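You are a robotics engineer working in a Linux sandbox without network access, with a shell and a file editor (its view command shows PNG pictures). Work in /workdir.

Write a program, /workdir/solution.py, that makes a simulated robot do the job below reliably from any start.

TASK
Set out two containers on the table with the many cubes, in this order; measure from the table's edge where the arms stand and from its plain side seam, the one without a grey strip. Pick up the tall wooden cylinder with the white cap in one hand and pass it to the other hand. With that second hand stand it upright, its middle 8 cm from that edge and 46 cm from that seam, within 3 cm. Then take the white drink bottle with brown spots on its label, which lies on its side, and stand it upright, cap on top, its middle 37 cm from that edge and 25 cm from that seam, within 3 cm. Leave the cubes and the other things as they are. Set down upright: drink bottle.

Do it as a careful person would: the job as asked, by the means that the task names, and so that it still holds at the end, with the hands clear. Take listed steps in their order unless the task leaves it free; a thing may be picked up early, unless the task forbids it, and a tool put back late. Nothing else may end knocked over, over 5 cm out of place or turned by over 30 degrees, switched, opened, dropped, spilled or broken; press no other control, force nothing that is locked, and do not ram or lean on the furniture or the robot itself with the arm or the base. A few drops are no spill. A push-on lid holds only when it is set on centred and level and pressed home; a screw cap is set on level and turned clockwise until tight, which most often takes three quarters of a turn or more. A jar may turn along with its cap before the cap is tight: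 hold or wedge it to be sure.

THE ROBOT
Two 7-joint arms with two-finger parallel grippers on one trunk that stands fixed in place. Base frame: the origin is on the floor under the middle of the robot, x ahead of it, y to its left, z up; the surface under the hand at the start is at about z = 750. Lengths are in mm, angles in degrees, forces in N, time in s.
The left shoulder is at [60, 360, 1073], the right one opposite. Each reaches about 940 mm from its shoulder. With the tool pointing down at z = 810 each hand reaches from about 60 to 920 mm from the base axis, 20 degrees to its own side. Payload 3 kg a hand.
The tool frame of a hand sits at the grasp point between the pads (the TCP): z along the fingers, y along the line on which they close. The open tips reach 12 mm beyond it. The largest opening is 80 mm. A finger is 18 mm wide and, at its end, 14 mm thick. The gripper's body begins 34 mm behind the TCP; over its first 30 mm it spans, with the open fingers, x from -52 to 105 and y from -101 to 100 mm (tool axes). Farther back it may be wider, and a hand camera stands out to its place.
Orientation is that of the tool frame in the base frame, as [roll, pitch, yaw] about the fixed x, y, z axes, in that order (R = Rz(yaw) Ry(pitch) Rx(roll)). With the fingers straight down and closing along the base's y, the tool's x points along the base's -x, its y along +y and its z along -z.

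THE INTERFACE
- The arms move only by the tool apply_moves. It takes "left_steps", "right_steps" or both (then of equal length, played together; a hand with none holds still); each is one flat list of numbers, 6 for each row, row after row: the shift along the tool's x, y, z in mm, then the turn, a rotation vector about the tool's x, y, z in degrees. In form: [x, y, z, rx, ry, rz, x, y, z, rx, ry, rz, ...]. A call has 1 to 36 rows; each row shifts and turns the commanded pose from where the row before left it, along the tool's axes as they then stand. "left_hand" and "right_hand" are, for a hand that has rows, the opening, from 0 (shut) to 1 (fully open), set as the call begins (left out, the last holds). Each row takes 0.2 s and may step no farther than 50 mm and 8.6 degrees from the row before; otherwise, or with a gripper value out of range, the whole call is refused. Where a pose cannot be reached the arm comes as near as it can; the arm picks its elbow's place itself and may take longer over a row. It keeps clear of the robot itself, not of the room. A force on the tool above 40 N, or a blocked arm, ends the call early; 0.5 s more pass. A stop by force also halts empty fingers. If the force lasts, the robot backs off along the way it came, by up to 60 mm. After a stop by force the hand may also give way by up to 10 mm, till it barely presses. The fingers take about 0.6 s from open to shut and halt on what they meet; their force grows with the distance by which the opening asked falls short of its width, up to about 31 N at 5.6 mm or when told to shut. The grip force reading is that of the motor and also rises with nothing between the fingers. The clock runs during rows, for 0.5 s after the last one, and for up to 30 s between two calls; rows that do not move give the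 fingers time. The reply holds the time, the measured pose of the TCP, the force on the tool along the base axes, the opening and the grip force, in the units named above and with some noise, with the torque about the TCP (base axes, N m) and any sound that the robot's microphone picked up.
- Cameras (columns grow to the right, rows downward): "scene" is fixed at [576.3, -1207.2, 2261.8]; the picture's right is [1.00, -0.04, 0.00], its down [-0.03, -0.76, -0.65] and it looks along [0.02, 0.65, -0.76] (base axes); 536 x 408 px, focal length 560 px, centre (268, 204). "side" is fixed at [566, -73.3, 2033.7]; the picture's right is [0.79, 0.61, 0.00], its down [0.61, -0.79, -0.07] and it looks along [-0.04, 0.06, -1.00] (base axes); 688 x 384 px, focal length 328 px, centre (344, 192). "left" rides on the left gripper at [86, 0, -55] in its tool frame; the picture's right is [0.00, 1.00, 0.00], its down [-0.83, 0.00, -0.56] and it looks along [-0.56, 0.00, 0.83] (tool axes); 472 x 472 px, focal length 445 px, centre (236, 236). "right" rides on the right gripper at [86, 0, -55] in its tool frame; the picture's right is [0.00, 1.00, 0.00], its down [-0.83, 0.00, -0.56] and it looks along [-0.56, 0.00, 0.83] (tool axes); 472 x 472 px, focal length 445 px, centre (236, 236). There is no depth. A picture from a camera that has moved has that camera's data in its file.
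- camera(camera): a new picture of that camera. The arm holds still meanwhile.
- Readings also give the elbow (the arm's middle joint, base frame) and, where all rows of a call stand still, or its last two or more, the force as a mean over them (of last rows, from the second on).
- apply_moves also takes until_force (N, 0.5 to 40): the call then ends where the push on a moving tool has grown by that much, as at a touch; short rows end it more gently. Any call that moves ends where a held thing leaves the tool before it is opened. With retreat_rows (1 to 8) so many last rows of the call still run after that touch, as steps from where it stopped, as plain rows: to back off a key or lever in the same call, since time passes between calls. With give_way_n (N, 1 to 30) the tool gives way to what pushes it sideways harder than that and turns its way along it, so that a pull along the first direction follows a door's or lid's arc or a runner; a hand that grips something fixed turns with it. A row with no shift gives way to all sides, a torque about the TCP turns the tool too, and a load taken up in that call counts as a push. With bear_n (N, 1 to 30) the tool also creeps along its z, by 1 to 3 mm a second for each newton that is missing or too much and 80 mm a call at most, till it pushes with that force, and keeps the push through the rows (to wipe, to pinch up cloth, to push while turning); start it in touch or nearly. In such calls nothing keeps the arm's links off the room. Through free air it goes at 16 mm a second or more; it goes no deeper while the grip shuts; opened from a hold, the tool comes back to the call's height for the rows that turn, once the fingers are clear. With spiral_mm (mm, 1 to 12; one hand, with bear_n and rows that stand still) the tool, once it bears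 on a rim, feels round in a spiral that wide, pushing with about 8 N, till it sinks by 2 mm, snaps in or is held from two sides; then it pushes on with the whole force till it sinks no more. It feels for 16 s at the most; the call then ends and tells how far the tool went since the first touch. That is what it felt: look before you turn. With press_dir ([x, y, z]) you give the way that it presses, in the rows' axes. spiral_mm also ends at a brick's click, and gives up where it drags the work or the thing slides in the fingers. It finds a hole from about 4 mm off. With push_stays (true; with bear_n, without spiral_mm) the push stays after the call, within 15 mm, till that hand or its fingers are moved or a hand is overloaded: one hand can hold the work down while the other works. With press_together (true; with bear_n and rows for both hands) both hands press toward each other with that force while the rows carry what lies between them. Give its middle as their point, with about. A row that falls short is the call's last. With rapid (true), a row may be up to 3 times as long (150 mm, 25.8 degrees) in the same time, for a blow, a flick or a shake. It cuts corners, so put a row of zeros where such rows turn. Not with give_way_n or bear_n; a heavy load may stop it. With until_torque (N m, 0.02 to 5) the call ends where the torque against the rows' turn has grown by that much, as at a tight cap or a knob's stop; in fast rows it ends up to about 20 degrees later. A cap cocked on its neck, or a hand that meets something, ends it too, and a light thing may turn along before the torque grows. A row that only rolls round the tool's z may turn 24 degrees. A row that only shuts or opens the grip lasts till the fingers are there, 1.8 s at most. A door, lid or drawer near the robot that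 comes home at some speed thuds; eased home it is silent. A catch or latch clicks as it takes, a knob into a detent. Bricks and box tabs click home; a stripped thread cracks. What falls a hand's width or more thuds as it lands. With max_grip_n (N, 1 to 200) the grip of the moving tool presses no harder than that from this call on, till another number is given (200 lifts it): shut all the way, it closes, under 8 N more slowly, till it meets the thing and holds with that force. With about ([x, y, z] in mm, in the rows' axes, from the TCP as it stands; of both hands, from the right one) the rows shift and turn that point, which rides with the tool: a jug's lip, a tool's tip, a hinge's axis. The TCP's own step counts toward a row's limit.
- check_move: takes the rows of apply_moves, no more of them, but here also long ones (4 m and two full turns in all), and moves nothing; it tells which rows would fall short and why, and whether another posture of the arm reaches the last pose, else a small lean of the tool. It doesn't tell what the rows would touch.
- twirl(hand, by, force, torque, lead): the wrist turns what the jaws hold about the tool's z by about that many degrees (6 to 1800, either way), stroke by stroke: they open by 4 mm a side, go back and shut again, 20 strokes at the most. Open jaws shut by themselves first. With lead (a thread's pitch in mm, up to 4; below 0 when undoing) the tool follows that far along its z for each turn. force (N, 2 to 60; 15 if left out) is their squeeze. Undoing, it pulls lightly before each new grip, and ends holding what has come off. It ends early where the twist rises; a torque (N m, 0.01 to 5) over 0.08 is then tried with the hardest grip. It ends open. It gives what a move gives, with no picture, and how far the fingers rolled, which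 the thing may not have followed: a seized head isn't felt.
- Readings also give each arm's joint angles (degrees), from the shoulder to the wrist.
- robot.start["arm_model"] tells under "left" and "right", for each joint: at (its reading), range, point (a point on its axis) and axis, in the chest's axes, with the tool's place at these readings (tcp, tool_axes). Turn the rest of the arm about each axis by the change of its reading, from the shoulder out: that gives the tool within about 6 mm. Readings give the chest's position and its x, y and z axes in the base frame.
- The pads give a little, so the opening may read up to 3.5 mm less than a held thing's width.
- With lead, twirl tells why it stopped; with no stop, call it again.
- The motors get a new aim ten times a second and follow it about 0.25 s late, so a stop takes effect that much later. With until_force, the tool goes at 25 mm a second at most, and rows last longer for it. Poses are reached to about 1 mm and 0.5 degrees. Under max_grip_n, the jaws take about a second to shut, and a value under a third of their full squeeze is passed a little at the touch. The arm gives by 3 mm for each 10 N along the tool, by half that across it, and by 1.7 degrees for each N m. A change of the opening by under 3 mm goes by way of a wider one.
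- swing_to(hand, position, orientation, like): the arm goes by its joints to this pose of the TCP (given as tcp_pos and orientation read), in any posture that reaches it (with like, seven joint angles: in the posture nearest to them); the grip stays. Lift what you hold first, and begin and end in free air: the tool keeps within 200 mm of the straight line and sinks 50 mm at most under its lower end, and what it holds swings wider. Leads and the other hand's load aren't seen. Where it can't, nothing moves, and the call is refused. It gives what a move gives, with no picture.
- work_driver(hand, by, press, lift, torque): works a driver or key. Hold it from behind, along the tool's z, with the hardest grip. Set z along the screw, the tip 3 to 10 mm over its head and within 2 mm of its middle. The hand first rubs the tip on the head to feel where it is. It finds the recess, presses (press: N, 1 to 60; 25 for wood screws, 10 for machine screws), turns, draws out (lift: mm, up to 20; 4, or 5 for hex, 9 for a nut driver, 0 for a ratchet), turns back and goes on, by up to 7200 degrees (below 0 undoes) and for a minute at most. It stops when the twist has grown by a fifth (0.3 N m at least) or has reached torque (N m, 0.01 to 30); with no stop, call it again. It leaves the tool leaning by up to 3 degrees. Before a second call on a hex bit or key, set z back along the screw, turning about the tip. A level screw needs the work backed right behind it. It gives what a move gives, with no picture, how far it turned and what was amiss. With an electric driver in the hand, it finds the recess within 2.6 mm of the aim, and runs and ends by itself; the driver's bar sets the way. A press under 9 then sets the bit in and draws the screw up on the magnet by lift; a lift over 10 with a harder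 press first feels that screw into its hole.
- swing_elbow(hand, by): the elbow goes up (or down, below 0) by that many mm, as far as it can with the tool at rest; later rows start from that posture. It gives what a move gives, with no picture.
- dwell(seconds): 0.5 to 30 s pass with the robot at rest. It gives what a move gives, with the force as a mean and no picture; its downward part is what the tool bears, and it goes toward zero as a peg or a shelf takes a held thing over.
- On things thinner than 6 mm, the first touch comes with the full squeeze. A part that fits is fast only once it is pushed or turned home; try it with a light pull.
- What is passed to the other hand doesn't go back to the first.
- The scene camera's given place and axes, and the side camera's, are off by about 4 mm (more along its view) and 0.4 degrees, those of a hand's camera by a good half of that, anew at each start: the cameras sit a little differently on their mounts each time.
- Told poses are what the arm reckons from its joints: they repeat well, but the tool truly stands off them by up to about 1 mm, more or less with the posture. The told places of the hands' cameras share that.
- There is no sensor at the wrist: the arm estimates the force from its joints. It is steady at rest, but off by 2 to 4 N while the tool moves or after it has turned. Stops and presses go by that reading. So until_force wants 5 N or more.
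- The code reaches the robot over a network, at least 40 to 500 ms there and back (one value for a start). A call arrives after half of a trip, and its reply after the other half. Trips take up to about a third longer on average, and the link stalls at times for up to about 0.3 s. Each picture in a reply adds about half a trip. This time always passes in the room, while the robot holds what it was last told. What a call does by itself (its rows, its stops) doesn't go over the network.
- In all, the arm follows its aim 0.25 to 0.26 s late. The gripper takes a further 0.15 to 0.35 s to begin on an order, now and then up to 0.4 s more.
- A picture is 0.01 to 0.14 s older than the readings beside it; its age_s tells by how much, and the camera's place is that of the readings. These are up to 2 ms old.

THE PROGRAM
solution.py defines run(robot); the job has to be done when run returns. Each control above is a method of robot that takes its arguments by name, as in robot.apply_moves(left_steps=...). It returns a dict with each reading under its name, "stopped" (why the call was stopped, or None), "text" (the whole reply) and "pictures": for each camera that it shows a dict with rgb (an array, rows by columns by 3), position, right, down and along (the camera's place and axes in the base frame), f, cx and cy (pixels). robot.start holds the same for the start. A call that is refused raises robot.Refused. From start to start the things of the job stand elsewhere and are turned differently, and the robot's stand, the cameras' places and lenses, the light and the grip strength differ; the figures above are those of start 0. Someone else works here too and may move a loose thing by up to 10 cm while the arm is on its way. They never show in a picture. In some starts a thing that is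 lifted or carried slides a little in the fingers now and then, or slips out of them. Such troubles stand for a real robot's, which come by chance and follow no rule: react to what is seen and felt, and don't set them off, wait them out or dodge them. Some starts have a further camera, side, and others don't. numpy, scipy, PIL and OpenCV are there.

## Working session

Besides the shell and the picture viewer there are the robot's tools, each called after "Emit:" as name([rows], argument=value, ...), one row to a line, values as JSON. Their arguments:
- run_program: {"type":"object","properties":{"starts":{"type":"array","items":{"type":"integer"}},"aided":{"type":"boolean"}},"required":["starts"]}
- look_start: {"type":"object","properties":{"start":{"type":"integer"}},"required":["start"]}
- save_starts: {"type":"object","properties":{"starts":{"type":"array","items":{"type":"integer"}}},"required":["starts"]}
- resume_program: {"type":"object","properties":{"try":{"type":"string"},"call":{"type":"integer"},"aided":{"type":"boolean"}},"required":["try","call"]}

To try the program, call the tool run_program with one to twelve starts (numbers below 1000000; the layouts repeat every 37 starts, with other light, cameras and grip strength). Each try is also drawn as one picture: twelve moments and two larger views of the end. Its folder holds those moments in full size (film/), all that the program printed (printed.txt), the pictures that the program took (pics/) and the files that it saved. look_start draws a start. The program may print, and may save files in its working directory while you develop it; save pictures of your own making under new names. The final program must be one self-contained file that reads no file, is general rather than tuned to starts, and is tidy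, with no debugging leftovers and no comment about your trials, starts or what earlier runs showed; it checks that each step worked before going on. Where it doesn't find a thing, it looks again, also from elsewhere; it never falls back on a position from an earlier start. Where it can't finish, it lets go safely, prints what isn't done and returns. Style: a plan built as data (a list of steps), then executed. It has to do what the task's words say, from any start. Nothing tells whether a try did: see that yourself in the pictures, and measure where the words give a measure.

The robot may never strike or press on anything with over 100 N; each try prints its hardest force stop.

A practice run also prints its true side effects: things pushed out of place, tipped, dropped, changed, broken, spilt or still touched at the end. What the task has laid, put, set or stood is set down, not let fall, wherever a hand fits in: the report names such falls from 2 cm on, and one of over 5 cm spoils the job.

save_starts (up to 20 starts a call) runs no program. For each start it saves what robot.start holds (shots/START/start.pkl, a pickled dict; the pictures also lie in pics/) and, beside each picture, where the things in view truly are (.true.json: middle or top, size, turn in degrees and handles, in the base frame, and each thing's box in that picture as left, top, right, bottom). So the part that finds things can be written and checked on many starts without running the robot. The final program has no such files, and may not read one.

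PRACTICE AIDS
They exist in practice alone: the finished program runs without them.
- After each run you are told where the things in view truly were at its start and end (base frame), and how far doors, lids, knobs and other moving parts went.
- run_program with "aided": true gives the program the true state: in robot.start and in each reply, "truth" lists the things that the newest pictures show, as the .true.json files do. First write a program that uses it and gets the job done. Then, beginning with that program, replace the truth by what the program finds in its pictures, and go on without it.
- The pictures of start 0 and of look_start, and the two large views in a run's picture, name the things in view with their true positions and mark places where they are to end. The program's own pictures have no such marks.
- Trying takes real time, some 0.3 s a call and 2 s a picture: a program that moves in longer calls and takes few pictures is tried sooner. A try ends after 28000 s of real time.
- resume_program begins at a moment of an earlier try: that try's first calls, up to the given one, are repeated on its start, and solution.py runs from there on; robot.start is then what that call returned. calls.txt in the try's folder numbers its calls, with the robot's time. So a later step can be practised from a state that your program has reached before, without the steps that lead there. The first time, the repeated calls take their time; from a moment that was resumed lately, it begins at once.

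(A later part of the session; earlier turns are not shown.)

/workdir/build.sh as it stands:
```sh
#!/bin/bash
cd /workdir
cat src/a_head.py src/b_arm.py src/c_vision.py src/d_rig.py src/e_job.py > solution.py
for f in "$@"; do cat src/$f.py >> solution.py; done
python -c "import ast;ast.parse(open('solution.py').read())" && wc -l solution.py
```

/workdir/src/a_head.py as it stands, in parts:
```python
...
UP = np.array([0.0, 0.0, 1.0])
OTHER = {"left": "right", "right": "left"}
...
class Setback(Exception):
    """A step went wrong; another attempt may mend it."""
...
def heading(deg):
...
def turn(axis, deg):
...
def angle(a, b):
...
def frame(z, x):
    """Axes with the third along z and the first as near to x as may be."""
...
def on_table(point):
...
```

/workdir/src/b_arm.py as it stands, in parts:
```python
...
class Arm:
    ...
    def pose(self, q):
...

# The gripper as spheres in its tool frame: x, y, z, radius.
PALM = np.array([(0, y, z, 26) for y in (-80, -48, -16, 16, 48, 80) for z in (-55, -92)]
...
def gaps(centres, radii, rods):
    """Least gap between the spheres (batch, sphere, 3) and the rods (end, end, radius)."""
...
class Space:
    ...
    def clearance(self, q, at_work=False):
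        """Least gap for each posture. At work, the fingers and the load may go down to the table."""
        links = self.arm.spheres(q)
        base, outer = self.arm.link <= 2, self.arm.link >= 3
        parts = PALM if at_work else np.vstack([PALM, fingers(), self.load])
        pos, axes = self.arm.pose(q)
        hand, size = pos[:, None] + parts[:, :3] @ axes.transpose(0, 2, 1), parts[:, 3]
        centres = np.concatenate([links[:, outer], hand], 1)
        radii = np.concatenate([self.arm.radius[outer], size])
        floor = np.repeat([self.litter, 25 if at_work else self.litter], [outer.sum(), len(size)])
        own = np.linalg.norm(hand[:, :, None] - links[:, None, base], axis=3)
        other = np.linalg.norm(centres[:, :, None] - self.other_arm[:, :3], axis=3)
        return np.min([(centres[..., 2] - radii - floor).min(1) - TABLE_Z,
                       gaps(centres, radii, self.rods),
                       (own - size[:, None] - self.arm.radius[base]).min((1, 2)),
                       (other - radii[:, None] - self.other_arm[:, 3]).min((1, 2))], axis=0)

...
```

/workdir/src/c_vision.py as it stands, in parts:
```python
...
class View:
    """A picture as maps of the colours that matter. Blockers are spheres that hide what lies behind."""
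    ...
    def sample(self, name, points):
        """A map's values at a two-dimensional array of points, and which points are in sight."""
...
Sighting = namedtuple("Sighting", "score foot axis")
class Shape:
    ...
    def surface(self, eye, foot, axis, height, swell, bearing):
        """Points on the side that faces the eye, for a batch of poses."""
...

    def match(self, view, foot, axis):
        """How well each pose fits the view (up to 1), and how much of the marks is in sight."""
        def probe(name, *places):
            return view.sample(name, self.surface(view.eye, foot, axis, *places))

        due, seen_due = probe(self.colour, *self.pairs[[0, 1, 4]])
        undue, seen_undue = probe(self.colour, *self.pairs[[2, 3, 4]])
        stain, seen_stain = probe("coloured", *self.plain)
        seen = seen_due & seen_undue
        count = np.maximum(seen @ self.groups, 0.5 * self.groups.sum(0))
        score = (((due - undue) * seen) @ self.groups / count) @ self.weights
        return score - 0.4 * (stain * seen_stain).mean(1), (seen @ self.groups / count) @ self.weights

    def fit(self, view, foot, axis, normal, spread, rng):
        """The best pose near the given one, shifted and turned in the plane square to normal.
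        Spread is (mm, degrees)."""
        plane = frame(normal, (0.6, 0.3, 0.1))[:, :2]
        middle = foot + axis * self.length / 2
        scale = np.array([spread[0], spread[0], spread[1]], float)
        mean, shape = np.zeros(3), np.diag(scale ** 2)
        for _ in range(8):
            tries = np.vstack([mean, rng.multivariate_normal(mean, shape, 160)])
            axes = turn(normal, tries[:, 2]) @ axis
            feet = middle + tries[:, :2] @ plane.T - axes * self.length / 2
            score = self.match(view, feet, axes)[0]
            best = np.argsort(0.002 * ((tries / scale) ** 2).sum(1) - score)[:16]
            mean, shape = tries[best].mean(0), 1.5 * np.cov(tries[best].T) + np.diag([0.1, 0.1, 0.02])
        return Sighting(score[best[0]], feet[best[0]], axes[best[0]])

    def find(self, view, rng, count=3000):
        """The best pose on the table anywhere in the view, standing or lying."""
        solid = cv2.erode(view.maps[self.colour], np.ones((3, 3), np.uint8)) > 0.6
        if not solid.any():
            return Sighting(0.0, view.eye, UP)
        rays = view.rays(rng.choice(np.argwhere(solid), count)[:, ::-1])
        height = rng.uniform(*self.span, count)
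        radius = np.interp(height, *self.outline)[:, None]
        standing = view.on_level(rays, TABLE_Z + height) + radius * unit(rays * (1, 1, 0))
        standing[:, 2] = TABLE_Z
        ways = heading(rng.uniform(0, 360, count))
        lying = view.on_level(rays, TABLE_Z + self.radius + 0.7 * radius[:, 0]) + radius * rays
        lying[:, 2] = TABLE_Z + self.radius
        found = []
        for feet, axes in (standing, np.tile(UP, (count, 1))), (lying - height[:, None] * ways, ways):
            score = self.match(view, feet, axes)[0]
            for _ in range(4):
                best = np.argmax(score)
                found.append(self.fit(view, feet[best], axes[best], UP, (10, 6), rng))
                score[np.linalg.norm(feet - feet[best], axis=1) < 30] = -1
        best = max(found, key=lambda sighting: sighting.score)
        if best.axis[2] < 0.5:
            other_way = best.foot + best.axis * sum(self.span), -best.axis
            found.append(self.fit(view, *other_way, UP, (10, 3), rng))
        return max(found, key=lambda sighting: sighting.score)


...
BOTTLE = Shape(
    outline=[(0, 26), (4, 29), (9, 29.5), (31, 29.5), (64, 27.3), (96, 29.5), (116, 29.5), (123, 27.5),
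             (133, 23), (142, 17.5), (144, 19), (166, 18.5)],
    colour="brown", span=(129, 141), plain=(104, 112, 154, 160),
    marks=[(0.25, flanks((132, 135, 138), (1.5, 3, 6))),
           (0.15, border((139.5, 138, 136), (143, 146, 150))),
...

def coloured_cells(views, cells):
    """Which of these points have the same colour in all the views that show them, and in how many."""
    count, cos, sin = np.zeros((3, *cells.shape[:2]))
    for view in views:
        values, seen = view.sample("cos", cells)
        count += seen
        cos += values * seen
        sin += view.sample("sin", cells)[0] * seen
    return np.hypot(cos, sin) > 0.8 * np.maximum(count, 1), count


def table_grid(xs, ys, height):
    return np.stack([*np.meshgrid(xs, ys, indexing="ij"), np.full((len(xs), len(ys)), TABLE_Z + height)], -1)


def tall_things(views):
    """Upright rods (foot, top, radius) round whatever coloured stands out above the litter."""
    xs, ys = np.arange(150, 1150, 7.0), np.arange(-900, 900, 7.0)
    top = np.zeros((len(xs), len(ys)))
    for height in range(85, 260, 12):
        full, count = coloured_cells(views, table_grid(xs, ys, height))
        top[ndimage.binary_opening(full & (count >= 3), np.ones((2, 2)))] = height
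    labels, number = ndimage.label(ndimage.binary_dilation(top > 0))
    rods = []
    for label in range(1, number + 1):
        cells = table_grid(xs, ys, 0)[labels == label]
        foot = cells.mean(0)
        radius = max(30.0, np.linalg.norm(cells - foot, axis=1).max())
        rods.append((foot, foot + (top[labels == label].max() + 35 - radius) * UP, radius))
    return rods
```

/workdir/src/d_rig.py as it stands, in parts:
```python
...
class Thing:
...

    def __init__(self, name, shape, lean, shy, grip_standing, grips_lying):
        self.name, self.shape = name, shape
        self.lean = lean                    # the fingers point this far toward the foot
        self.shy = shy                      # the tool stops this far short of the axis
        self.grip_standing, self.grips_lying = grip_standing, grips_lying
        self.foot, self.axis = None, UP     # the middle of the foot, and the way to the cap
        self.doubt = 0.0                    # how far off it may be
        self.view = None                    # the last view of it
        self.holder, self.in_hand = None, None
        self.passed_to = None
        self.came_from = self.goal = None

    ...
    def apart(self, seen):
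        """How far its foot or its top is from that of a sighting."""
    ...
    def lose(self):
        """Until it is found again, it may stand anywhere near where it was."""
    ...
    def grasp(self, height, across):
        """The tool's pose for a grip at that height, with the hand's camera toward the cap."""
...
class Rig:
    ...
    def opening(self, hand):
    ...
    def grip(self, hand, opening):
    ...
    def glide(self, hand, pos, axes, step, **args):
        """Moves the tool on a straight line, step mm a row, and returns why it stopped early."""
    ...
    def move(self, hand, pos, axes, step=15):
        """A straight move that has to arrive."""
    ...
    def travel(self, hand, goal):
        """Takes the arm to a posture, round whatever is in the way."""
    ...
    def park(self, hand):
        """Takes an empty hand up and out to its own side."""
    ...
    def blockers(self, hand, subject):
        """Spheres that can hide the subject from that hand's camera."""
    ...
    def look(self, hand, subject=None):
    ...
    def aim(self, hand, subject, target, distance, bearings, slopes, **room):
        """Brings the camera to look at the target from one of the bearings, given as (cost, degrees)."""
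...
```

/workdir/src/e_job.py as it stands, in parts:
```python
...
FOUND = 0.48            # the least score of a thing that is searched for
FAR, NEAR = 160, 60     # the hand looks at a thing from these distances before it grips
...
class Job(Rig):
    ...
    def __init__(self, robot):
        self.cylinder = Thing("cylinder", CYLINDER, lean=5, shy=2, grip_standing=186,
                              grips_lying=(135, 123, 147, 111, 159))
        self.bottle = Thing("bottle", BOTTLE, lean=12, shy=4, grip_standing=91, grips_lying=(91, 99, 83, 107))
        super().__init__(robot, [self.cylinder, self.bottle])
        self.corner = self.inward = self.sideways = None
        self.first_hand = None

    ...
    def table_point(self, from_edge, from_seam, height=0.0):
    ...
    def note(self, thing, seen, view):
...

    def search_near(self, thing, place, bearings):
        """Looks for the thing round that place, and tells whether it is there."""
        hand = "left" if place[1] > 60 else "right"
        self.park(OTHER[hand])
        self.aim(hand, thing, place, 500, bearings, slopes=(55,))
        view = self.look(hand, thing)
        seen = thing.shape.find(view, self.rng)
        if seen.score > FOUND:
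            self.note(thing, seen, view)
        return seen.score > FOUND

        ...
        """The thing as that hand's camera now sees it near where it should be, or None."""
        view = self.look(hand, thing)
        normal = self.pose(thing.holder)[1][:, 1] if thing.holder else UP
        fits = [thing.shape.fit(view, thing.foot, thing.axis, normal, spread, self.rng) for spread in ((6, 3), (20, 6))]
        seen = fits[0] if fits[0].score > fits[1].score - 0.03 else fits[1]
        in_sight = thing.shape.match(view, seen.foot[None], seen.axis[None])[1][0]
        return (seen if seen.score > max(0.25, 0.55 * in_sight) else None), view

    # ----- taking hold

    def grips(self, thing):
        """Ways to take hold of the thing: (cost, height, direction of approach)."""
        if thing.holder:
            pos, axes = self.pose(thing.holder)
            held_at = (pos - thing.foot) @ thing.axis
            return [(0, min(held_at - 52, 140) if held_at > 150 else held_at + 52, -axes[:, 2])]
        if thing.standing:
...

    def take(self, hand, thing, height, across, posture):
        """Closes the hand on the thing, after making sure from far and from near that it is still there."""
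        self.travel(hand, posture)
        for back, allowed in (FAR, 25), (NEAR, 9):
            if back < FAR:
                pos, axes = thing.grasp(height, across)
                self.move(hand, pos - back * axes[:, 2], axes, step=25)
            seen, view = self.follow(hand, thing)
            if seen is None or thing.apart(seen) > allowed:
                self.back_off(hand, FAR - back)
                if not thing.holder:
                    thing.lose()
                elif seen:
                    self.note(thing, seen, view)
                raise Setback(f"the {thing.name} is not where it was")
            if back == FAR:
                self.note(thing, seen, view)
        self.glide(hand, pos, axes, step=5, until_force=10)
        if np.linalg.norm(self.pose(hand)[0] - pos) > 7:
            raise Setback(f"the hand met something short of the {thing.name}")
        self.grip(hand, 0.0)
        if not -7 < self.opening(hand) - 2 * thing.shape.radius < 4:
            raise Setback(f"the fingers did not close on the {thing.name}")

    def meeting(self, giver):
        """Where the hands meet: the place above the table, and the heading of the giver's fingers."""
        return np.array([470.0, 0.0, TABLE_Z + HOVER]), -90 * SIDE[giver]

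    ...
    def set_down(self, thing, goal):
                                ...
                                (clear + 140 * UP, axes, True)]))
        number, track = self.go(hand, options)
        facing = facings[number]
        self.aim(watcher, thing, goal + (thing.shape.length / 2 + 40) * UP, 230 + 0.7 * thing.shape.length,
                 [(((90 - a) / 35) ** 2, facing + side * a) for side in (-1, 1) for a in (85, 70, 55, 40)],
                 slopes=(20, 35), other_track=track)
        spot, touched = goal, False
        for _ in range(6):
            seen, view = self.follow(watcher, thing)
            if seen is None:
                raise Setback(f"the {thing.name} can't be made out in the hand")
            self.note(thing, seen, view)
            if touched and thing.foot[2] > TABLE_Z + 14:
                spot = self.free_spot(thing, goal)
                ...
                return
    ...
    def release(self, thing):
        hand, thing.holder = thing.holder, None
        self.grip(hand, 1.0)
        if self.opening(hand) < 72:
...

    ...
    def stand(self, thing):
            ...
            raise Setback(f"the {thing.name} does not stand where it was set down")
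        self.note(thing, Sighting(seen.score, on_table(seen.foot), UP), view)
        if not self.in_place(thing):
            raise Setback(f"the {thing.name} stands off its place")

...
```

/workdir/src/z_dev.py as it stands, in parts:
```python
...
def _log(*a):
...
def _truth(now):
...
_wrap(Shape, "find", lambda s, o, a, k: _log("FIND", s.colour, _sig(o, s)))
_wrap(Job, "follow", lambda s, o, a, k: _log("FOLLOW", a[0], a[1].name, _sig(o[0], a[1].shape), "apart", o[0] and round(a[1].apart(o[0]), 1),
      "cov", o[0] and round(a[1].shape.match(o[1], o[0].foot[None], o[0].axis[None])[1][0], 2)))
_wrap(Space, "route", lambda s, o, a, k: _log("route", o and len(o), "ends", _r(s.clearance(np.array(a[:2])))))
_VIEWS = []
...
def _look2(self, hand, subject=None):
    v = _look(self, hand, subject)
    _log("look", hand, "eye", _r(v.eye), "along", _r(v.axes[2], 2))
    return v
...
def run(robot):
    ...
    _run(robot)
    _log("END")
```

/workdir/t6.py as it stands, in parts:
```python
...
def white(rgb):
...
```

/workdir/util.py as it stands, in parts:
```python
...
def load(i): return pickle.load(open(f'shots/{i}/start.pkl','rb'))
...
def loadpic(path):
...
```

View /workdir/v/c3.png

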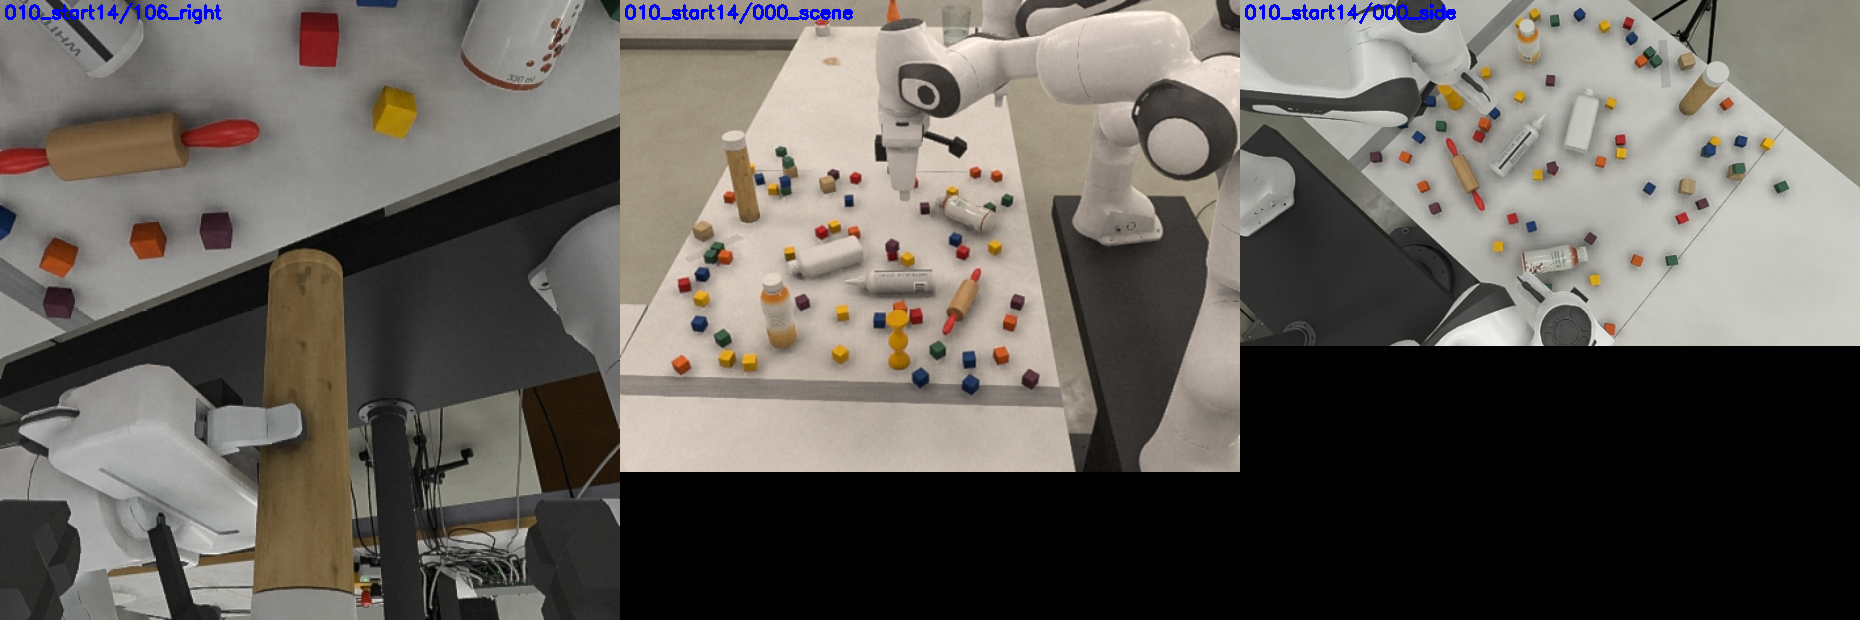

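```bash
cd /workdir; python - <<'E'
def sub(f,*pairs):
    s=open(f).read()
    for a,b in zip(pairs[::2],pairs[1::2]):
        assert s.count(a)==1,(f,a,s.count(a))
        s=s.replace(a,b)
    open(f,'w').write(s)
open('ed.py','w').write('''def sub(f,*pairs):
    s=open(f).read()
    for a,b in zip(pairs[::2],pairs[1::2]):
        assert s.count(a)==1,(f,a,s.count(a))
        s=s.replace(a,b)
    open(f,'w').write(s)
def between(f,a,b,new):
    s=open(f).read();i=s.index(a);j=s.index(b,i)
    open(f,'w').write(s[:i]+new+s[j:])
''')
from ed import *
between('src/c_vision.py','    def match(','    def find(','''    def match(self, view, foot, axis):
        """How well each pose fits the view, up to 1. A mark that is out of sight adds nothing."""
        def probe(name, *places):
            return view.sample(name, self.surface(view.eye, foot, axis, *places))

        due, seen_due = probe(self.colour, *self.pairs[[0, 1, 4]])
        undue, seen_undue = probe(self.colour, *self.pairs[[2, 3, 4]])
        stain, seen_stain = probe("coloured", *self.plain)
        seen = seen_due & seen_undue
        count = np.maximum(seen @ self.groups, 0.6 * self.groups.sum(0))
        return (((due - undue) * seen) @ self.groups / count) @ self.weights - 0.4 * (stain * seen_stain).mean(1)

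    def fit(self, view, foot, axis, normal, spread, rng):
        """The best pose near the given one, shifted and turned in the plane square to normal, by
        about spread (mm, degrees). A small shift out of that plane is put down to the camera's mount."""
        space = frame(normal, (0.6, 0.3, 0.1))
        middle = foot + axis * self.length / 2
        scale = np.array([spread[0], spread[0], 2.5, spread[1]])
        mean, scatter = np.zeros(4), np.diag(scale ** 2)
        for _ in range(9):
            tries = np.vstack([mean, rng.multivariate_normal(mean, scatter, 200)])
            axes = turn(normal, tries[:, 3]) @ axis
            feet = middle + tries[:, :3] @ space.T - axes * self.length / 2
            score = self.match(view, feet, axes) - (tries / scale) ** 2 @ (0.002, 0.002, 0.012, 0.002)
            best = np.argsort(-score)[:20]
            mean, scatter = tries[best].mean(0), 1.5 * np.cov(tries[best].T) + np.diag([0.1, 0.1, 0.1, 0.02])
        return Sighting(score[best[0]], feet[best[0]] - tries[best[0], 2] * space[:, 2], axes[best[0]])

''')
sub('src/c_vision.py','score = self.match(view, feet, axes)[0]\n            for','score = self.match(view, feet, axes)\n            for')
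between('src/c_vision.py','def coloured_cells','def table_grid','''def coloured_cells(views, cells):
    """Which of these points have one colour in the views that show them, if three or more do."""
    count, cos, sin = np.zeros((3, *cells.shape[:2]))
    for view in views:
        values, seen = view.sample("cos", cells)
        count += seen
        cos += values * seen
        sin += view.sample("sin", cells)[0] * seen
    return ndimage.binary_opening((count >= 3) & (np.hypot(cos, sin) > 0.8 * count), np.ones((2, 2)))


''')
sub('src/c_vision.py','''    for height in range(85, 260, 12):
        full, count = coloured_cells(views, table_grid(xs, ys, height))
        top[ndimage.binary_opening(full & (count >= 3), np.ones((2, 2)))] = height
''','''    footed = ndimage.binary_dilation(coloured_cells(views, table_grid(xs, ys, 15)))
    for height in range(85, 260, 12):
        top[footed & coloured_cells(views, table_grid(xs, ys, height))] = height
''')
sub('src/b_arm.py','''                       gaps(centres, radii, self.rods),
''','''                       gaps(centres, radii, self.rods),
                       (hand[..., 0] - size).min(1) - TRUNK_X,
''','''# The gripper as spheres''','''TRUNK_X = 170.0         # the hands stay ahead of this

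# The gripper as spheres''')
sub('src/d_rig.py','lean, shy, grip_standing, grips_lying):','lean, shy, grip_standing, grips_lying, plainest_from):',
'''        self.foot, self.axis = None, UP ''','''        self.plainest_from = plainest_from  # the bearing, off its axis, from which it is best seen lying
        self.foot, self.axis = None, UP ''')
sub('src/e_job.py','''grips_lying=(135, 123, 147, 111, 159))''','''grips_lying=(135, 123, 147, 111, 159), plainest_from=0)''',
'''grip_standing=91, grips_lying=(91, 99, 83, 107))''','''grip_standing=91,
                            grips_lying=(91, 99, 83, 107), plainest_from=90)''')
between('src/e_job.py','    def search_near','    # ----- taking hold','''    def search_near(self, thing, place, bearings, slope):
        """Looks for the thing round that place, and tells whether it is there."""
        hand = "left" if place[1] > 60 else "right"
        self.park(OTHER[hand])
        self.aim(hand, thing, place, 500, bearings, slopes=(slope,))
        view = self.look(hand, thing)
        seen = thing.shape.find(view, self.rng)
        if seen.score > FOUND:
            self.note(thing, seen, view)
        return seen.score > FOUND

    def locate(self, thing):
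        """Finds the thing afresh: where it was last, else anywhere on the table. One that lies
        is looked at from the side that best tells its foot from its cap."""
        def seen_lying():
            way = np.degrees(np.arctan2(thing.axis[1], thing.axis[0])) + thing.plainest_from
            bearings = [(abs(a) / 40, way + end + a) for end in (0, 180) for a in (-25, 0, 25)]
            return self.search_near(thing, thing.middle, bearings, 60)

        if not thing.standing and seen_lying():
            return
        places = [self.table_point(a, b, 60) for a in (200, 520) for b in (-100, 200, 500, 750)]
        if thing.foot is not None:
            places = [thing.middle] + sorted(places, key=lambda place: np.linalg.norm(place - thing.middle))
        for place in places:
            if self.search_near(thing, place, [(0, a) for a in range(90, 271, 30)], 60):
                if thing.standing or seen_lying():
                    return
        raise Setback(f"the {thing.name} is not in sight")

    def follow(self, hand, thing, spread):
        """Looks for the thing near where it should be; returns the sighting and the view."""
        view = self.look(hand, thing)
        normal = self.pose(thing.holder)[1][:, 1] if thing.holder else UP
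        fits = [thing.shape.fit(view, thing.foot, thing.axis, normal, (k * spread, k * spread / 3), self.rng)
                for k in (0.3, 1, 1)]
        return max(fits, key=lambda sighting: sighting.score), view

''')
between('src/e_job.py','    def take(','    def meeting','''    def take(self, hand, thing, height, across, posture):
        """Closes the hand on the thing, after making sure on the way in that it has not been moved."""
        self.travel(hand, posture)
        seen, view = self.follow(hand, thing, spread=20)
        if seen.score < 0.42 or thing.apart(seen) > 45:
            if not thing.holder:
                thing.lose()
            raise Setback(f"the {thing.name} is not where it was")
        self.note(thing, seen, view)
        pos, axes = thing.grasp(height, across)
        self.move(hand, pos - NEAR * axes[:, 2], axes, step=25)
        if not thing.holder:
            seen, view = self.follow(hand, thing, spread=3)
            if seen.score < 0.28 or np.linalg.norm(seen.foot + height * seen.axis - pos) > 8 + thing.shy:
                thing.lose()
                raise Setback(f"the {thing.name} has moved")
        self.glide(hand, pos, axes, step=5, until_force=10)
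        if np.linalg.norm(self.pose(hand)[0] - pos) > 7:
            raise Setback(f"the hand met something short of the {thing.name}")
        self.grip(hand, 0.0)
        if not -7 < self.opening(hand) - 2 * thing.shape.radius < 4:
            raise Setback(f"the fingers did not close on the {thing.name}")

''')
sub('src/e_job.py','''            seen, view = self.follow(watcher, thing)
            if seen is None:
                raise''','''            seen, view = self.follow(watcher, thing, spread=20)
            if seen.score < FOUND:
                raise''','''        seen, view = self.follow(watcher, thing)
        if seen is None:
            thing.lose()''','''        seen, view = self.follow(watcher, thing, spread=20)
        if seen.score < FOUND:
            thing.lose()''',
'''        self.note(thing, Sighting(seen.score, on_table(seen.foot), UP), view)
''','''        self.note(thing, seen, view)
''',
'''        hand, thing.holder = thing.holder, None
''','''        hand = thing.holder
        thing.foot, thing.axis, thing.holder = on_table(thing.foot), UP, None
''')
sub('src/z_dev.py',''' "apart", o[0] and round(a[1].apart(o[0]), 1),
      "cov", o[0] and round(a[1].shape.match(o[1], o[0].foot[None], o[0].axis[None])[1][0], 2)))''',''' "apart", round(a[1].apart(o[0]), 1), "|", _truth(s.now)))''',
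'''    _log("look", hand,''','''    _VIEWS.append((hand, self.white[hand], self.blockers(hand, subject), subject and (subject.name, subject.foot, subject.axis, subject.holder and self.pose(subject.holder)), _truth(self.now)))
    _log("look", hand,''','''    _log("END")''','''    _log("END")
    pickle.dump(_VIEWS, open("looks.pkl", "wb"))''')
E
./build.sh z_dev
cat > lg.sh <<'E'
#!/bin/bash
grep -v "^   \|^route\|^look\|^== work\|^== choose" $1/log.txt | cut -c1-${2:-190}
E
chmod +x lg.sh
```

```text
1163 solution.py
```

Emit:
run_program(starts=[0,14], aided=true)

```text
start 0: the program ran to its end; ended at 403 s after 231 calls; force stops 0; side effects: none; picture: runs/011_start0/film.png
truly, at the start (base frame, mm): wooden cylinder middle [657.0, -54.0, 868.0], turned -150.0 degrees; middle table top [680.0, 100.0, 750.0], turned 90.0 degrees; hazelnut drink bottle middle [414.0, -57.0, 779.0], turned -129.0 degrees; white cylinder cap middle [657.0, -54.0, 977.0], turned -150.0 degrees; bottle cap middle [473.0, -106.0, 778.0], turned -129.0 degrees; cube middle [553.0, -220.0, 762.0], turned 108.0 degrees; cube middle [560.0, 318.0, 787.0], turned 113.0 degrees; cube middle [517.0, -94.0, 762.0], turned 96.0 degrees; cube middle [444.0, -170.0, 762.0], turned 141.0 degrees; bottle cap middle [800.0, 371.0, 907.0], turned 65.0 degrees; glue bottle middle [570.0, 211.0, 774.0], turned -88.0 degrees; cube middle [612.0, -287.0, 762.0], turned 139.0 degrees; nozzle cap middle [667.0, 214.0, 773.0], turned -88.0 degrees; cube middle [590.0, 103.0, 787.0], turned 148.0 degrees; cube middle [561.0, 318.0, 762.0], turned 104.0 degrees; yellow spindle middle [557.0, 430.0, 811.0], turned 90.0 degrees
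truly, at the end (base frame, mm): wooden cylinder middle [324.0, 157.0, 868.0], turned 150.0 degrees; middle table top [680.0, 100.0, 750.0], turned 90.0 degrees; hazelnut drink bottle middle [609.0, -53.0, 831.0], turned -144.0 degrees; white cylinder cap middle [324.0, 157.0, 977.0], turned 150.0 degrees; yellow spindle middle [557.0, 430.0, 811.0], turned 90.0 degrees
truly, parts that move: rolling pin handle turns from 0 (shut) to 360 (open) degrees: 0 at the start, 0 to 0 on the way, 0 at the end
make sure that the bottle still stands there: the bottle is not in sight
make sure that the bottle still stands there: the bottle is not in sight
make sure that the bottle still stands there: the bottle is not in sight
make sure that the bottle still stands there: the bottle is not in sight
make sure that the bottle still stands there: the bottle is not in sight
Not done: make sure that the bottle still stands there; take the hands clear

start 14: the program ran to its end; ended at 184 s after 93 calls; force stops 0; side effects: none; picture: runs/011_start14/film.png
truly, at the start (base frame, mm): wooden cylinder middle [973.0, -364.0, 868.0], turned -169.0 degrees; middle table top [680.0, -200.0, 750.0], turned 90.0 degrees; hazelnut drink bottle middle [414.0, -357.0, 779.0], turned -129.0 degrees; cube middle [347.0, -393.0, 762.0], turned 130.0 degrees; cube middle [297.0, -434.0, 762.0], turned 145.0 degrees; yellow spindle middle [557.0, 130.0, 811.0], turned 90.0 degrees; cube middle [560.0, 19.0, 787.0], turned 113.0 degrees; bottle cap middle [473.0, -406.0, 778.0], turned -129.0 degrees; cube middle [444.0, -470.0, 762.0], turned 141.0 degrees; bottle cap middle [800.0, 71.0, 907.0], turned 65.0 degrees; cube middle [317.0, -556.0, 762.0], turned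 117.0 degrees; cube middle [376.0, -575.0, 762.0], turned 123.0 degrees; cube middle [527.0, 12.0, 762.0], turned 105.0 degrees; cube middle [561.0, 19.0, 762.0], turned 104.0 degrees; glue bottle middle [570.0, -89.0, 774.0], turned -88.0 degrees; cube middle [604.0, 26.0, 762.0], turned 87.0 degrees
truly, at the end (base frame, mm): wooden cylinder middle [330.0, -147.0, 868.0], turned -130.0 degrees; middle table top [680.0, -200.0, 750.0], turned 90.0 degrees; hazelnut drink bottle middle [416.0, -357.0, 831.0], turned 65.0 degrees; bottle cap middle [416.0, -357.0, 907.0], turned 65.0 degrees; white cylinder cap middle [330.0, -147.0, 977.0], turned -130.0 degrees
truly, parts that move: rolling pin handle turns from 0 (shut) to 360 (open) degrees: 0 at the start, 0 to 0 on the way, 0 at the end
stand the bottle at its place: the left arm has no free way
stand the bottle at its place: the left arm has no free way
stand the bottle at its place: the left hand can't get to where it is needed
stand the bottle at its place: the left hand can't get to where it is needed
stand the bottle at its place: the left arm has no free way
Not done: stand the bottle at its place; make sure that the cylinder still stands there; make sure that the bottle still stands there; take the hands clear
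```

```bash
cd /workdir; ./lg.sh runs/011_start0 | sed -n '2,3p;14,44p'; echo; ./lg.sh runs/011_start14 | sed -n '2,3p;14,60p'; grep -A22 "== stand the bottle" runs/011_start14/log.txt | cut -c1-120
```

```text
CORNER [243.9, -303.0, 750.0] [1.0, 0.0035, 0.0] [-0.0, 1.0, 0.0]
== find the containers 4.8 cpu 1
TALL [([556, 435, 886], 32)]
== pick up the cylinder 24.9 cpu 12
FIND wood sc 0.70 mid [658.1, -56.4, 870.0] axis [0.0, 0.0, 1.0] tilt 0.0
FOLLOW right cylinder sc 0.95 mid [656.6, -47.3, 870.0] axis [0.0, 0.0, 1.0] tilt 0.0 apart 9.3 | w[657, -54, 868]y-150t0 h[414, -57, 779]y-129t90
FOLLOW right cylinder sc 0.71 mid [656.3, -50.3, 870.0] axis [0.0, 0.0, 1.0] tilt 0.0 apart 3.0 | w[657, -54, 868]y-150t0 h[414, -57, 779]y-129t90
== pass the cylinder to the other hand 55.5 cpu 15
FOLLOW left cylinder sc 0.69 mid [470.2, -12.4, 982.5] axis [0.001, 0.015, 1.0] tilt 0.8 apart 15.9 | w[471, -7, 988]y-139t1 h[414, -57, 779]y-129t90
== stand the cylinder at its place 73.5 cpu 16
FOLLOW right cylinder sc 0.97 mid [326.5, 159.0, 994.3] axis [-0.013, -0.002, 1.0] tilt 0.8 apart 7.5 | w[328, 159, 996]y151t1 h[414, -57, 779]y-129t90
FOLLOW right cylinder sc 0.91 mid [322.8, 157.0, 866.1] axis [-0.0, -0.001, 1.0] tilt 0.0 apart 0.7 | w[324, 157, 868]y150t0 h[414, -57, 779]y-129t90
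FOLLOW right cylinder sc 0.88 mid [321.3, 161.3, 870.0] axis [0.0, 0.0, 1.0] tilt 0.0 apart 4.5 | w[324, 157, 868]y150t0 h[414, -57, 779]y-129t90
== pick up the bottle 96.3 cpu 18
FIND brown sc 0.91 mid [415.3, -61.4, 779.5] axis [0.772, -0.635, 0.0] tilt 90.0
FOLLOW right bottle sc 0.68 mid [415.7, -56.9, 779.5] axis [0.768, -0.64, 0.0] tilt 90.0 apart 5.0 | w[324, 157, 868]y150t0 h[414, -57, 779]y-129t90
FOLLOW right bottle sc 0.56 mid [417.3, -57.4, 779.5] axis [0.758, -0.652, 0.0] tilt 90.0 apart 2.4 | w[324, 157, 868]y150t0 h[414, -57, 779]y-129t90
== stand the bottle at its place 119.1 cpu 20
FOLLOW left bottle sc 0.68 mid [617.9, -52.6, 955.3] axis [0.017, -0.005, 1.0] tilt 1.0 apart 6.5 | w[324, 157, 868]y150t0 h[615, -51, 955]y-144t1
FOLLOW left bottle sc 0.49 mid [613.5, -51.6, 832.4] axis [0.013, -0.002, 1.0] tilt 0.7 apart 1.7 | w[324, 157, 868]y150t0 h[611, -50, 831]y-144t0
FOLLOW left bottle sc 0.50 mid [613.4, -49.7, 833.0] axis [0.0, 0.0, 1.0] tilt 0.0 apart 2.0 | w[324, 157, 868]y150t0 h[609, -53, 831]y-144t0
== make sure that the cylinder still stands there 142.9 cpu 23
FIND wood sc 0.63 mid [327.6, 156.8, 870.0] axis [0.0, 0.0, 1.0] tilt 0.0
== make sure that the bottle still stands there 152.5 cpu 24
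FIND brown sc 0.30 mid [679.4, -11.8, 779.5] axis [-0.719, -0.695, 0.0] tilt 90.0
FIND brown sc 0.34 mid [640.4, 7.8, 779.5] axis [-0.601, -0.8, 0.0] tilt 90.0
FIND brown sc 0.31 mid [603.3, -56.8, 833.0] axis [0.0, 0.0, 1.0] tilt 0.0
FIND brown sc 0.24 mid [543.3, 362.4, 779.5] axis [0.263, -0.965, 0.0] tilt 90.0
FIND brown sc 0.30 mid [398.6, 395.7, 779.5] axis [-0.754, 0.657, 0.0] tilt 90.0
FIND brown sc 0.25 mid [565.8, -194.7, 779.5] axis [-0.647, -0.762, 0.0] tilt 90.0
FIND brown sc 0.18 mid [547.0, -202.3, 833.0] axis [0.0, 0.0, 1.0] tilt 0.0
FIND brown sc 0.25 mid [1002.9, 161.4, 779.5] axis [-0.658, -0.753, 0.0] tilt 90.0
FIND brown sc 0.31 mid [641.1, 14.2, 779.5] axis [0.87, 0.494, 0.0] tilt 90.0

CORNER [250.9, -603.4, 750.0] [1.0, 0.0017, 0.0] [-0.0, 1.0, 0.0]
== find the containers 5.0 cpu 2
TALL [([561, 132, 887], 31)]
== pick up the cylinder 25.2 cpu 13
FIND wood sc 0.72 mid [977.3, -358.6, 870.0] axis [0.0, 0.0, 1.0] tilt 0.0
FOLLOW right cylinder sc 0.94 mid [969.7, -363.9, 870.0] axis [0.0, 0.0, 1.0] tilt 0.0 apart 9.3 | w[973, -364, 868]y-169t0 h[414, -357, 779]y-129t90
FOLLOW right cylinder sc 0.72 mid [968.2, -365.1, 870.0] axis [0.0, 0.0, 1.0] tilt 0.0 apart 1.9 | w[973, -364, 868]y-169t0 h[414, -357, 779]y-129t90
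== pass the cylinder to the other hand 61.4 cpu 15
FOLLOW left cylinder sc 0.65 mid [470.1, -2.7, 993.2] axis [-0.002, -0.076, 0.997] tilt 4.4 apart 12.1 | w[471, 3, 988]y-109t1 h[414, -357, 779]y-129t90
== stand the cylinder at its place 79.9 cpu 16
FOLLOW right cylinder sc 0.92 mid [334.3, -133.4, 984.6] axis [0.021, 0.062, 0.998] tilt 3.8 apart 18.1 | w[333, -137, 984]y-129t4 h[414, -357, 779]y-129t90
FOLLOW right cylinder sc 0.91 mid [330.8, -142.9, 867.6] axis [-0.004, -0.001, 1.0] tilt 0.2 apart 1.5 | w[329, -146, 868]y-130t1 h[414, -357, 779]y-129t90
FOLLOW right cylinder sc 0.87 mid [330.8, -143.0, 870.0] axis [0.0, 0.0, 1.0] tilt 0.0 apart 0.5 | w[330, -147, 868]y-130t0 h[414, -357, 779]y-129t90
== pick up the bottle 103.1 cpu 18
FIND brown sc 0.91 mid [420.0, -354.8, 779.5] axis [0.777, -0.63, 0.0] tilt 90.0
FOLLOW right bottle sc 0.64 mid [415.2, -356.6, 779.5] axis [0.771, -0.636, 0.0] tilt 90.0 apart 5.6 | w[330, -147, 868]y-130t0 h[414, -357, 779]y-129t90
FOLLOW right bottle sc 0.52 mid [417.0, -358.6, 779.5] axis [0.771, -0.637, 0.0] tilt 90.0 apart 2.6 | w[330, -147, 868]y-130t0 h[414, -357, 779]y-129t90
== stand the bottle at its place 126.2 cpu 20
SETBACK the left arm has no free way
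recovered
SETBACK the left arm has no free way
recovered
SETBACK the left hand can't get to where it is needed
recovered
SETBACK the left hand can't get to where it is needed
recovered
SETBACK the left arm has no free way
SETBACK the left hand can't get to where it is needed
recovered
END
== stand the bottle at its place 126.2 cpu 20
route 2 ends [71, 50]
   swing r 128.3 [485, -327, 924] q [8, 0, 1, 140, -16, 55, -110] dq 9 w 56.3 w[330, -147, 868]y-130t0 h[479, -323, 917]
   swing r 130.0 [565, -279, 962] q [28, 10, -8, 124, -40, 67, -70] dq 0 w 56.3 w[330, -147, 868]y-130t0 h[561, -278, 95
   swing r 131.6 [621, -349, 961] q [36, 30, -17, 110, -60, 88, -41] dq 0 w 56.3 w[330, -147, 868]y-130t0 h[620, -353, 9
route None ends [95, 11]
SETBACK the left arm has no free way
   dwell r 135.9 [621, -349, 961] q [36, 30, -17, 110, -60, 88, -41]  w 56.3 w[330, -147, 868]y-130t0 h[620, -353, 953]y
   rows r 136.7 [620, -349, 971] q [36, 30, -17, 110, -60, 89, -41]  w 56.3 w[330, -147, 868]y-130t0 h[620, -354, 962]y1
recovered
route 1 ends [60, 50]
   swing r 138.4 [620, -350, 962] q [19, 25, 2, 117, -74, 88, -37] dq 0 w 56.3 w[330, -147, 868]y-130t0 h[621, -354, 953
route None ends [95, 11]
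SETBACK the left arm has no free way
   dwell r 143.4 [620, -349, 962] q [19, 25, 2, 117, -74, 88, -37]  w 56.3 w[330, -147, 868]y-130t0 h[621, -354, 953]y14
   rows r 144.2 [620, -349, 969] q [19, 24, 2, 117, -74, 88, -38]  w 56.3 w[330, -147, 868]y-130t0 h[621, -354, 960]y146
recovered
route 1 ends [59, 50]
   swing r 146.6 [622, -349, 962] q [16, 46, 4, 81, -49, 119, -36] dq 2 w 56.3 w[330, -147, 868]y-130t0 h[620, -353, 953
SETBACK the left hand can't get to where it is needed
   dwell r 150.4 [622, -349, 962] q [16, 46, 4, 81, -49, 119, -36]  w 56.3 w[330, -147, 868]y-130t0 h[620, -353, 953]y10
   rows r 151.2 [622, -349, 970] q [16, 45, 4, 81, -49, 119, -37]  w 56.3 w[330, -147, 868]y-130t0 h[620, -353, 961]y106
recovered
```

```bash
cd /workdir; cat > ov.py <<'E'
import pickle,sys,glob,re
exec(open('src/a_head.py').read());exec(open('src/c_vision.py').read())
from util import loadpic
def looks(d):
    L=pickle.load(open(d+'/looks.pkl','rb'));fs=[f for f in sorted(glob.glob(d+'/pics/*.png')) if '/000_' not in f]
    return list(zip(fs,L))
def view(f,l): return View(loadpic(f),l[1],l[2])
def tr(l,k):
    m=re.search(k+r'(\[.*?\])y(-?\d+)t(\d+)',l[4]);return np.array(eval(m[1]),float),float(m[2]),float(m[3])
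def px(v,P):
    q=(P-v.eye)@v.axes.T;return q[...,:2]*v.focal/q[...,2:]+v.centre
def overlay(f,v,sh,foot,axis,size=470,marks=True):
    im=cv2.imread(f);P=px(v,np.array([foot,foot+axis*sh.length]));c=P.mean(0);h=np.abs(P[0]-P[1]).max()*.5+45;k=size/2/h
    out=cv2.warpAffine(im,np.array([[k,0,size/2-k*c[0]],[0,k,size/2-k*c[1]]]),(size,size),flags=cv2.INTER_CUBIC)
    if marks:
      for rows,col in(([0,1,4],(0,255,0)),([2,3,4],(255,0,0))):
        for p in px(v,sh.surface(v.eye,foot[None],axis[None],*sh.pairs[rows])[0]):
            cv2.circle(out,tuple(((p-c)*k+size/2).round().astype(int).tolist()),1,col,-1)
    return out
E
cat > t10.py <<'E'
from ov import *
rng=np.random.default_rng(0);ims=[]
for f,l in looks('runs/011_start0'):
    if l[3] and l[3][0]=='bottle' and len(ims)<8:
        v=view(f,l);c,y,t=tr(l,'h');ax=UP if t<45 else heading(y+90)
        g=BOTTLE.fit(v,c-81*ax,ax,UP if not l[3][3] else l[3][3][1][:,1],(3,1),rng)
        o=overlay(f,v,BOTTLE,g.foot,g.axis);cv2.putText(o,f'{f[-13:]} {g.score:.2f} el {90-angle(v.eye-c,ax):.0f}',(4,18),0,.6,(0,0,255),2);ims.append(o)
cv2.imwrite('v/c4.png',np.vstack([np.hstack(ims[:4]),np.hstack(ims[4:])]))
E
python t10.py
```

```text
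(no output)
```

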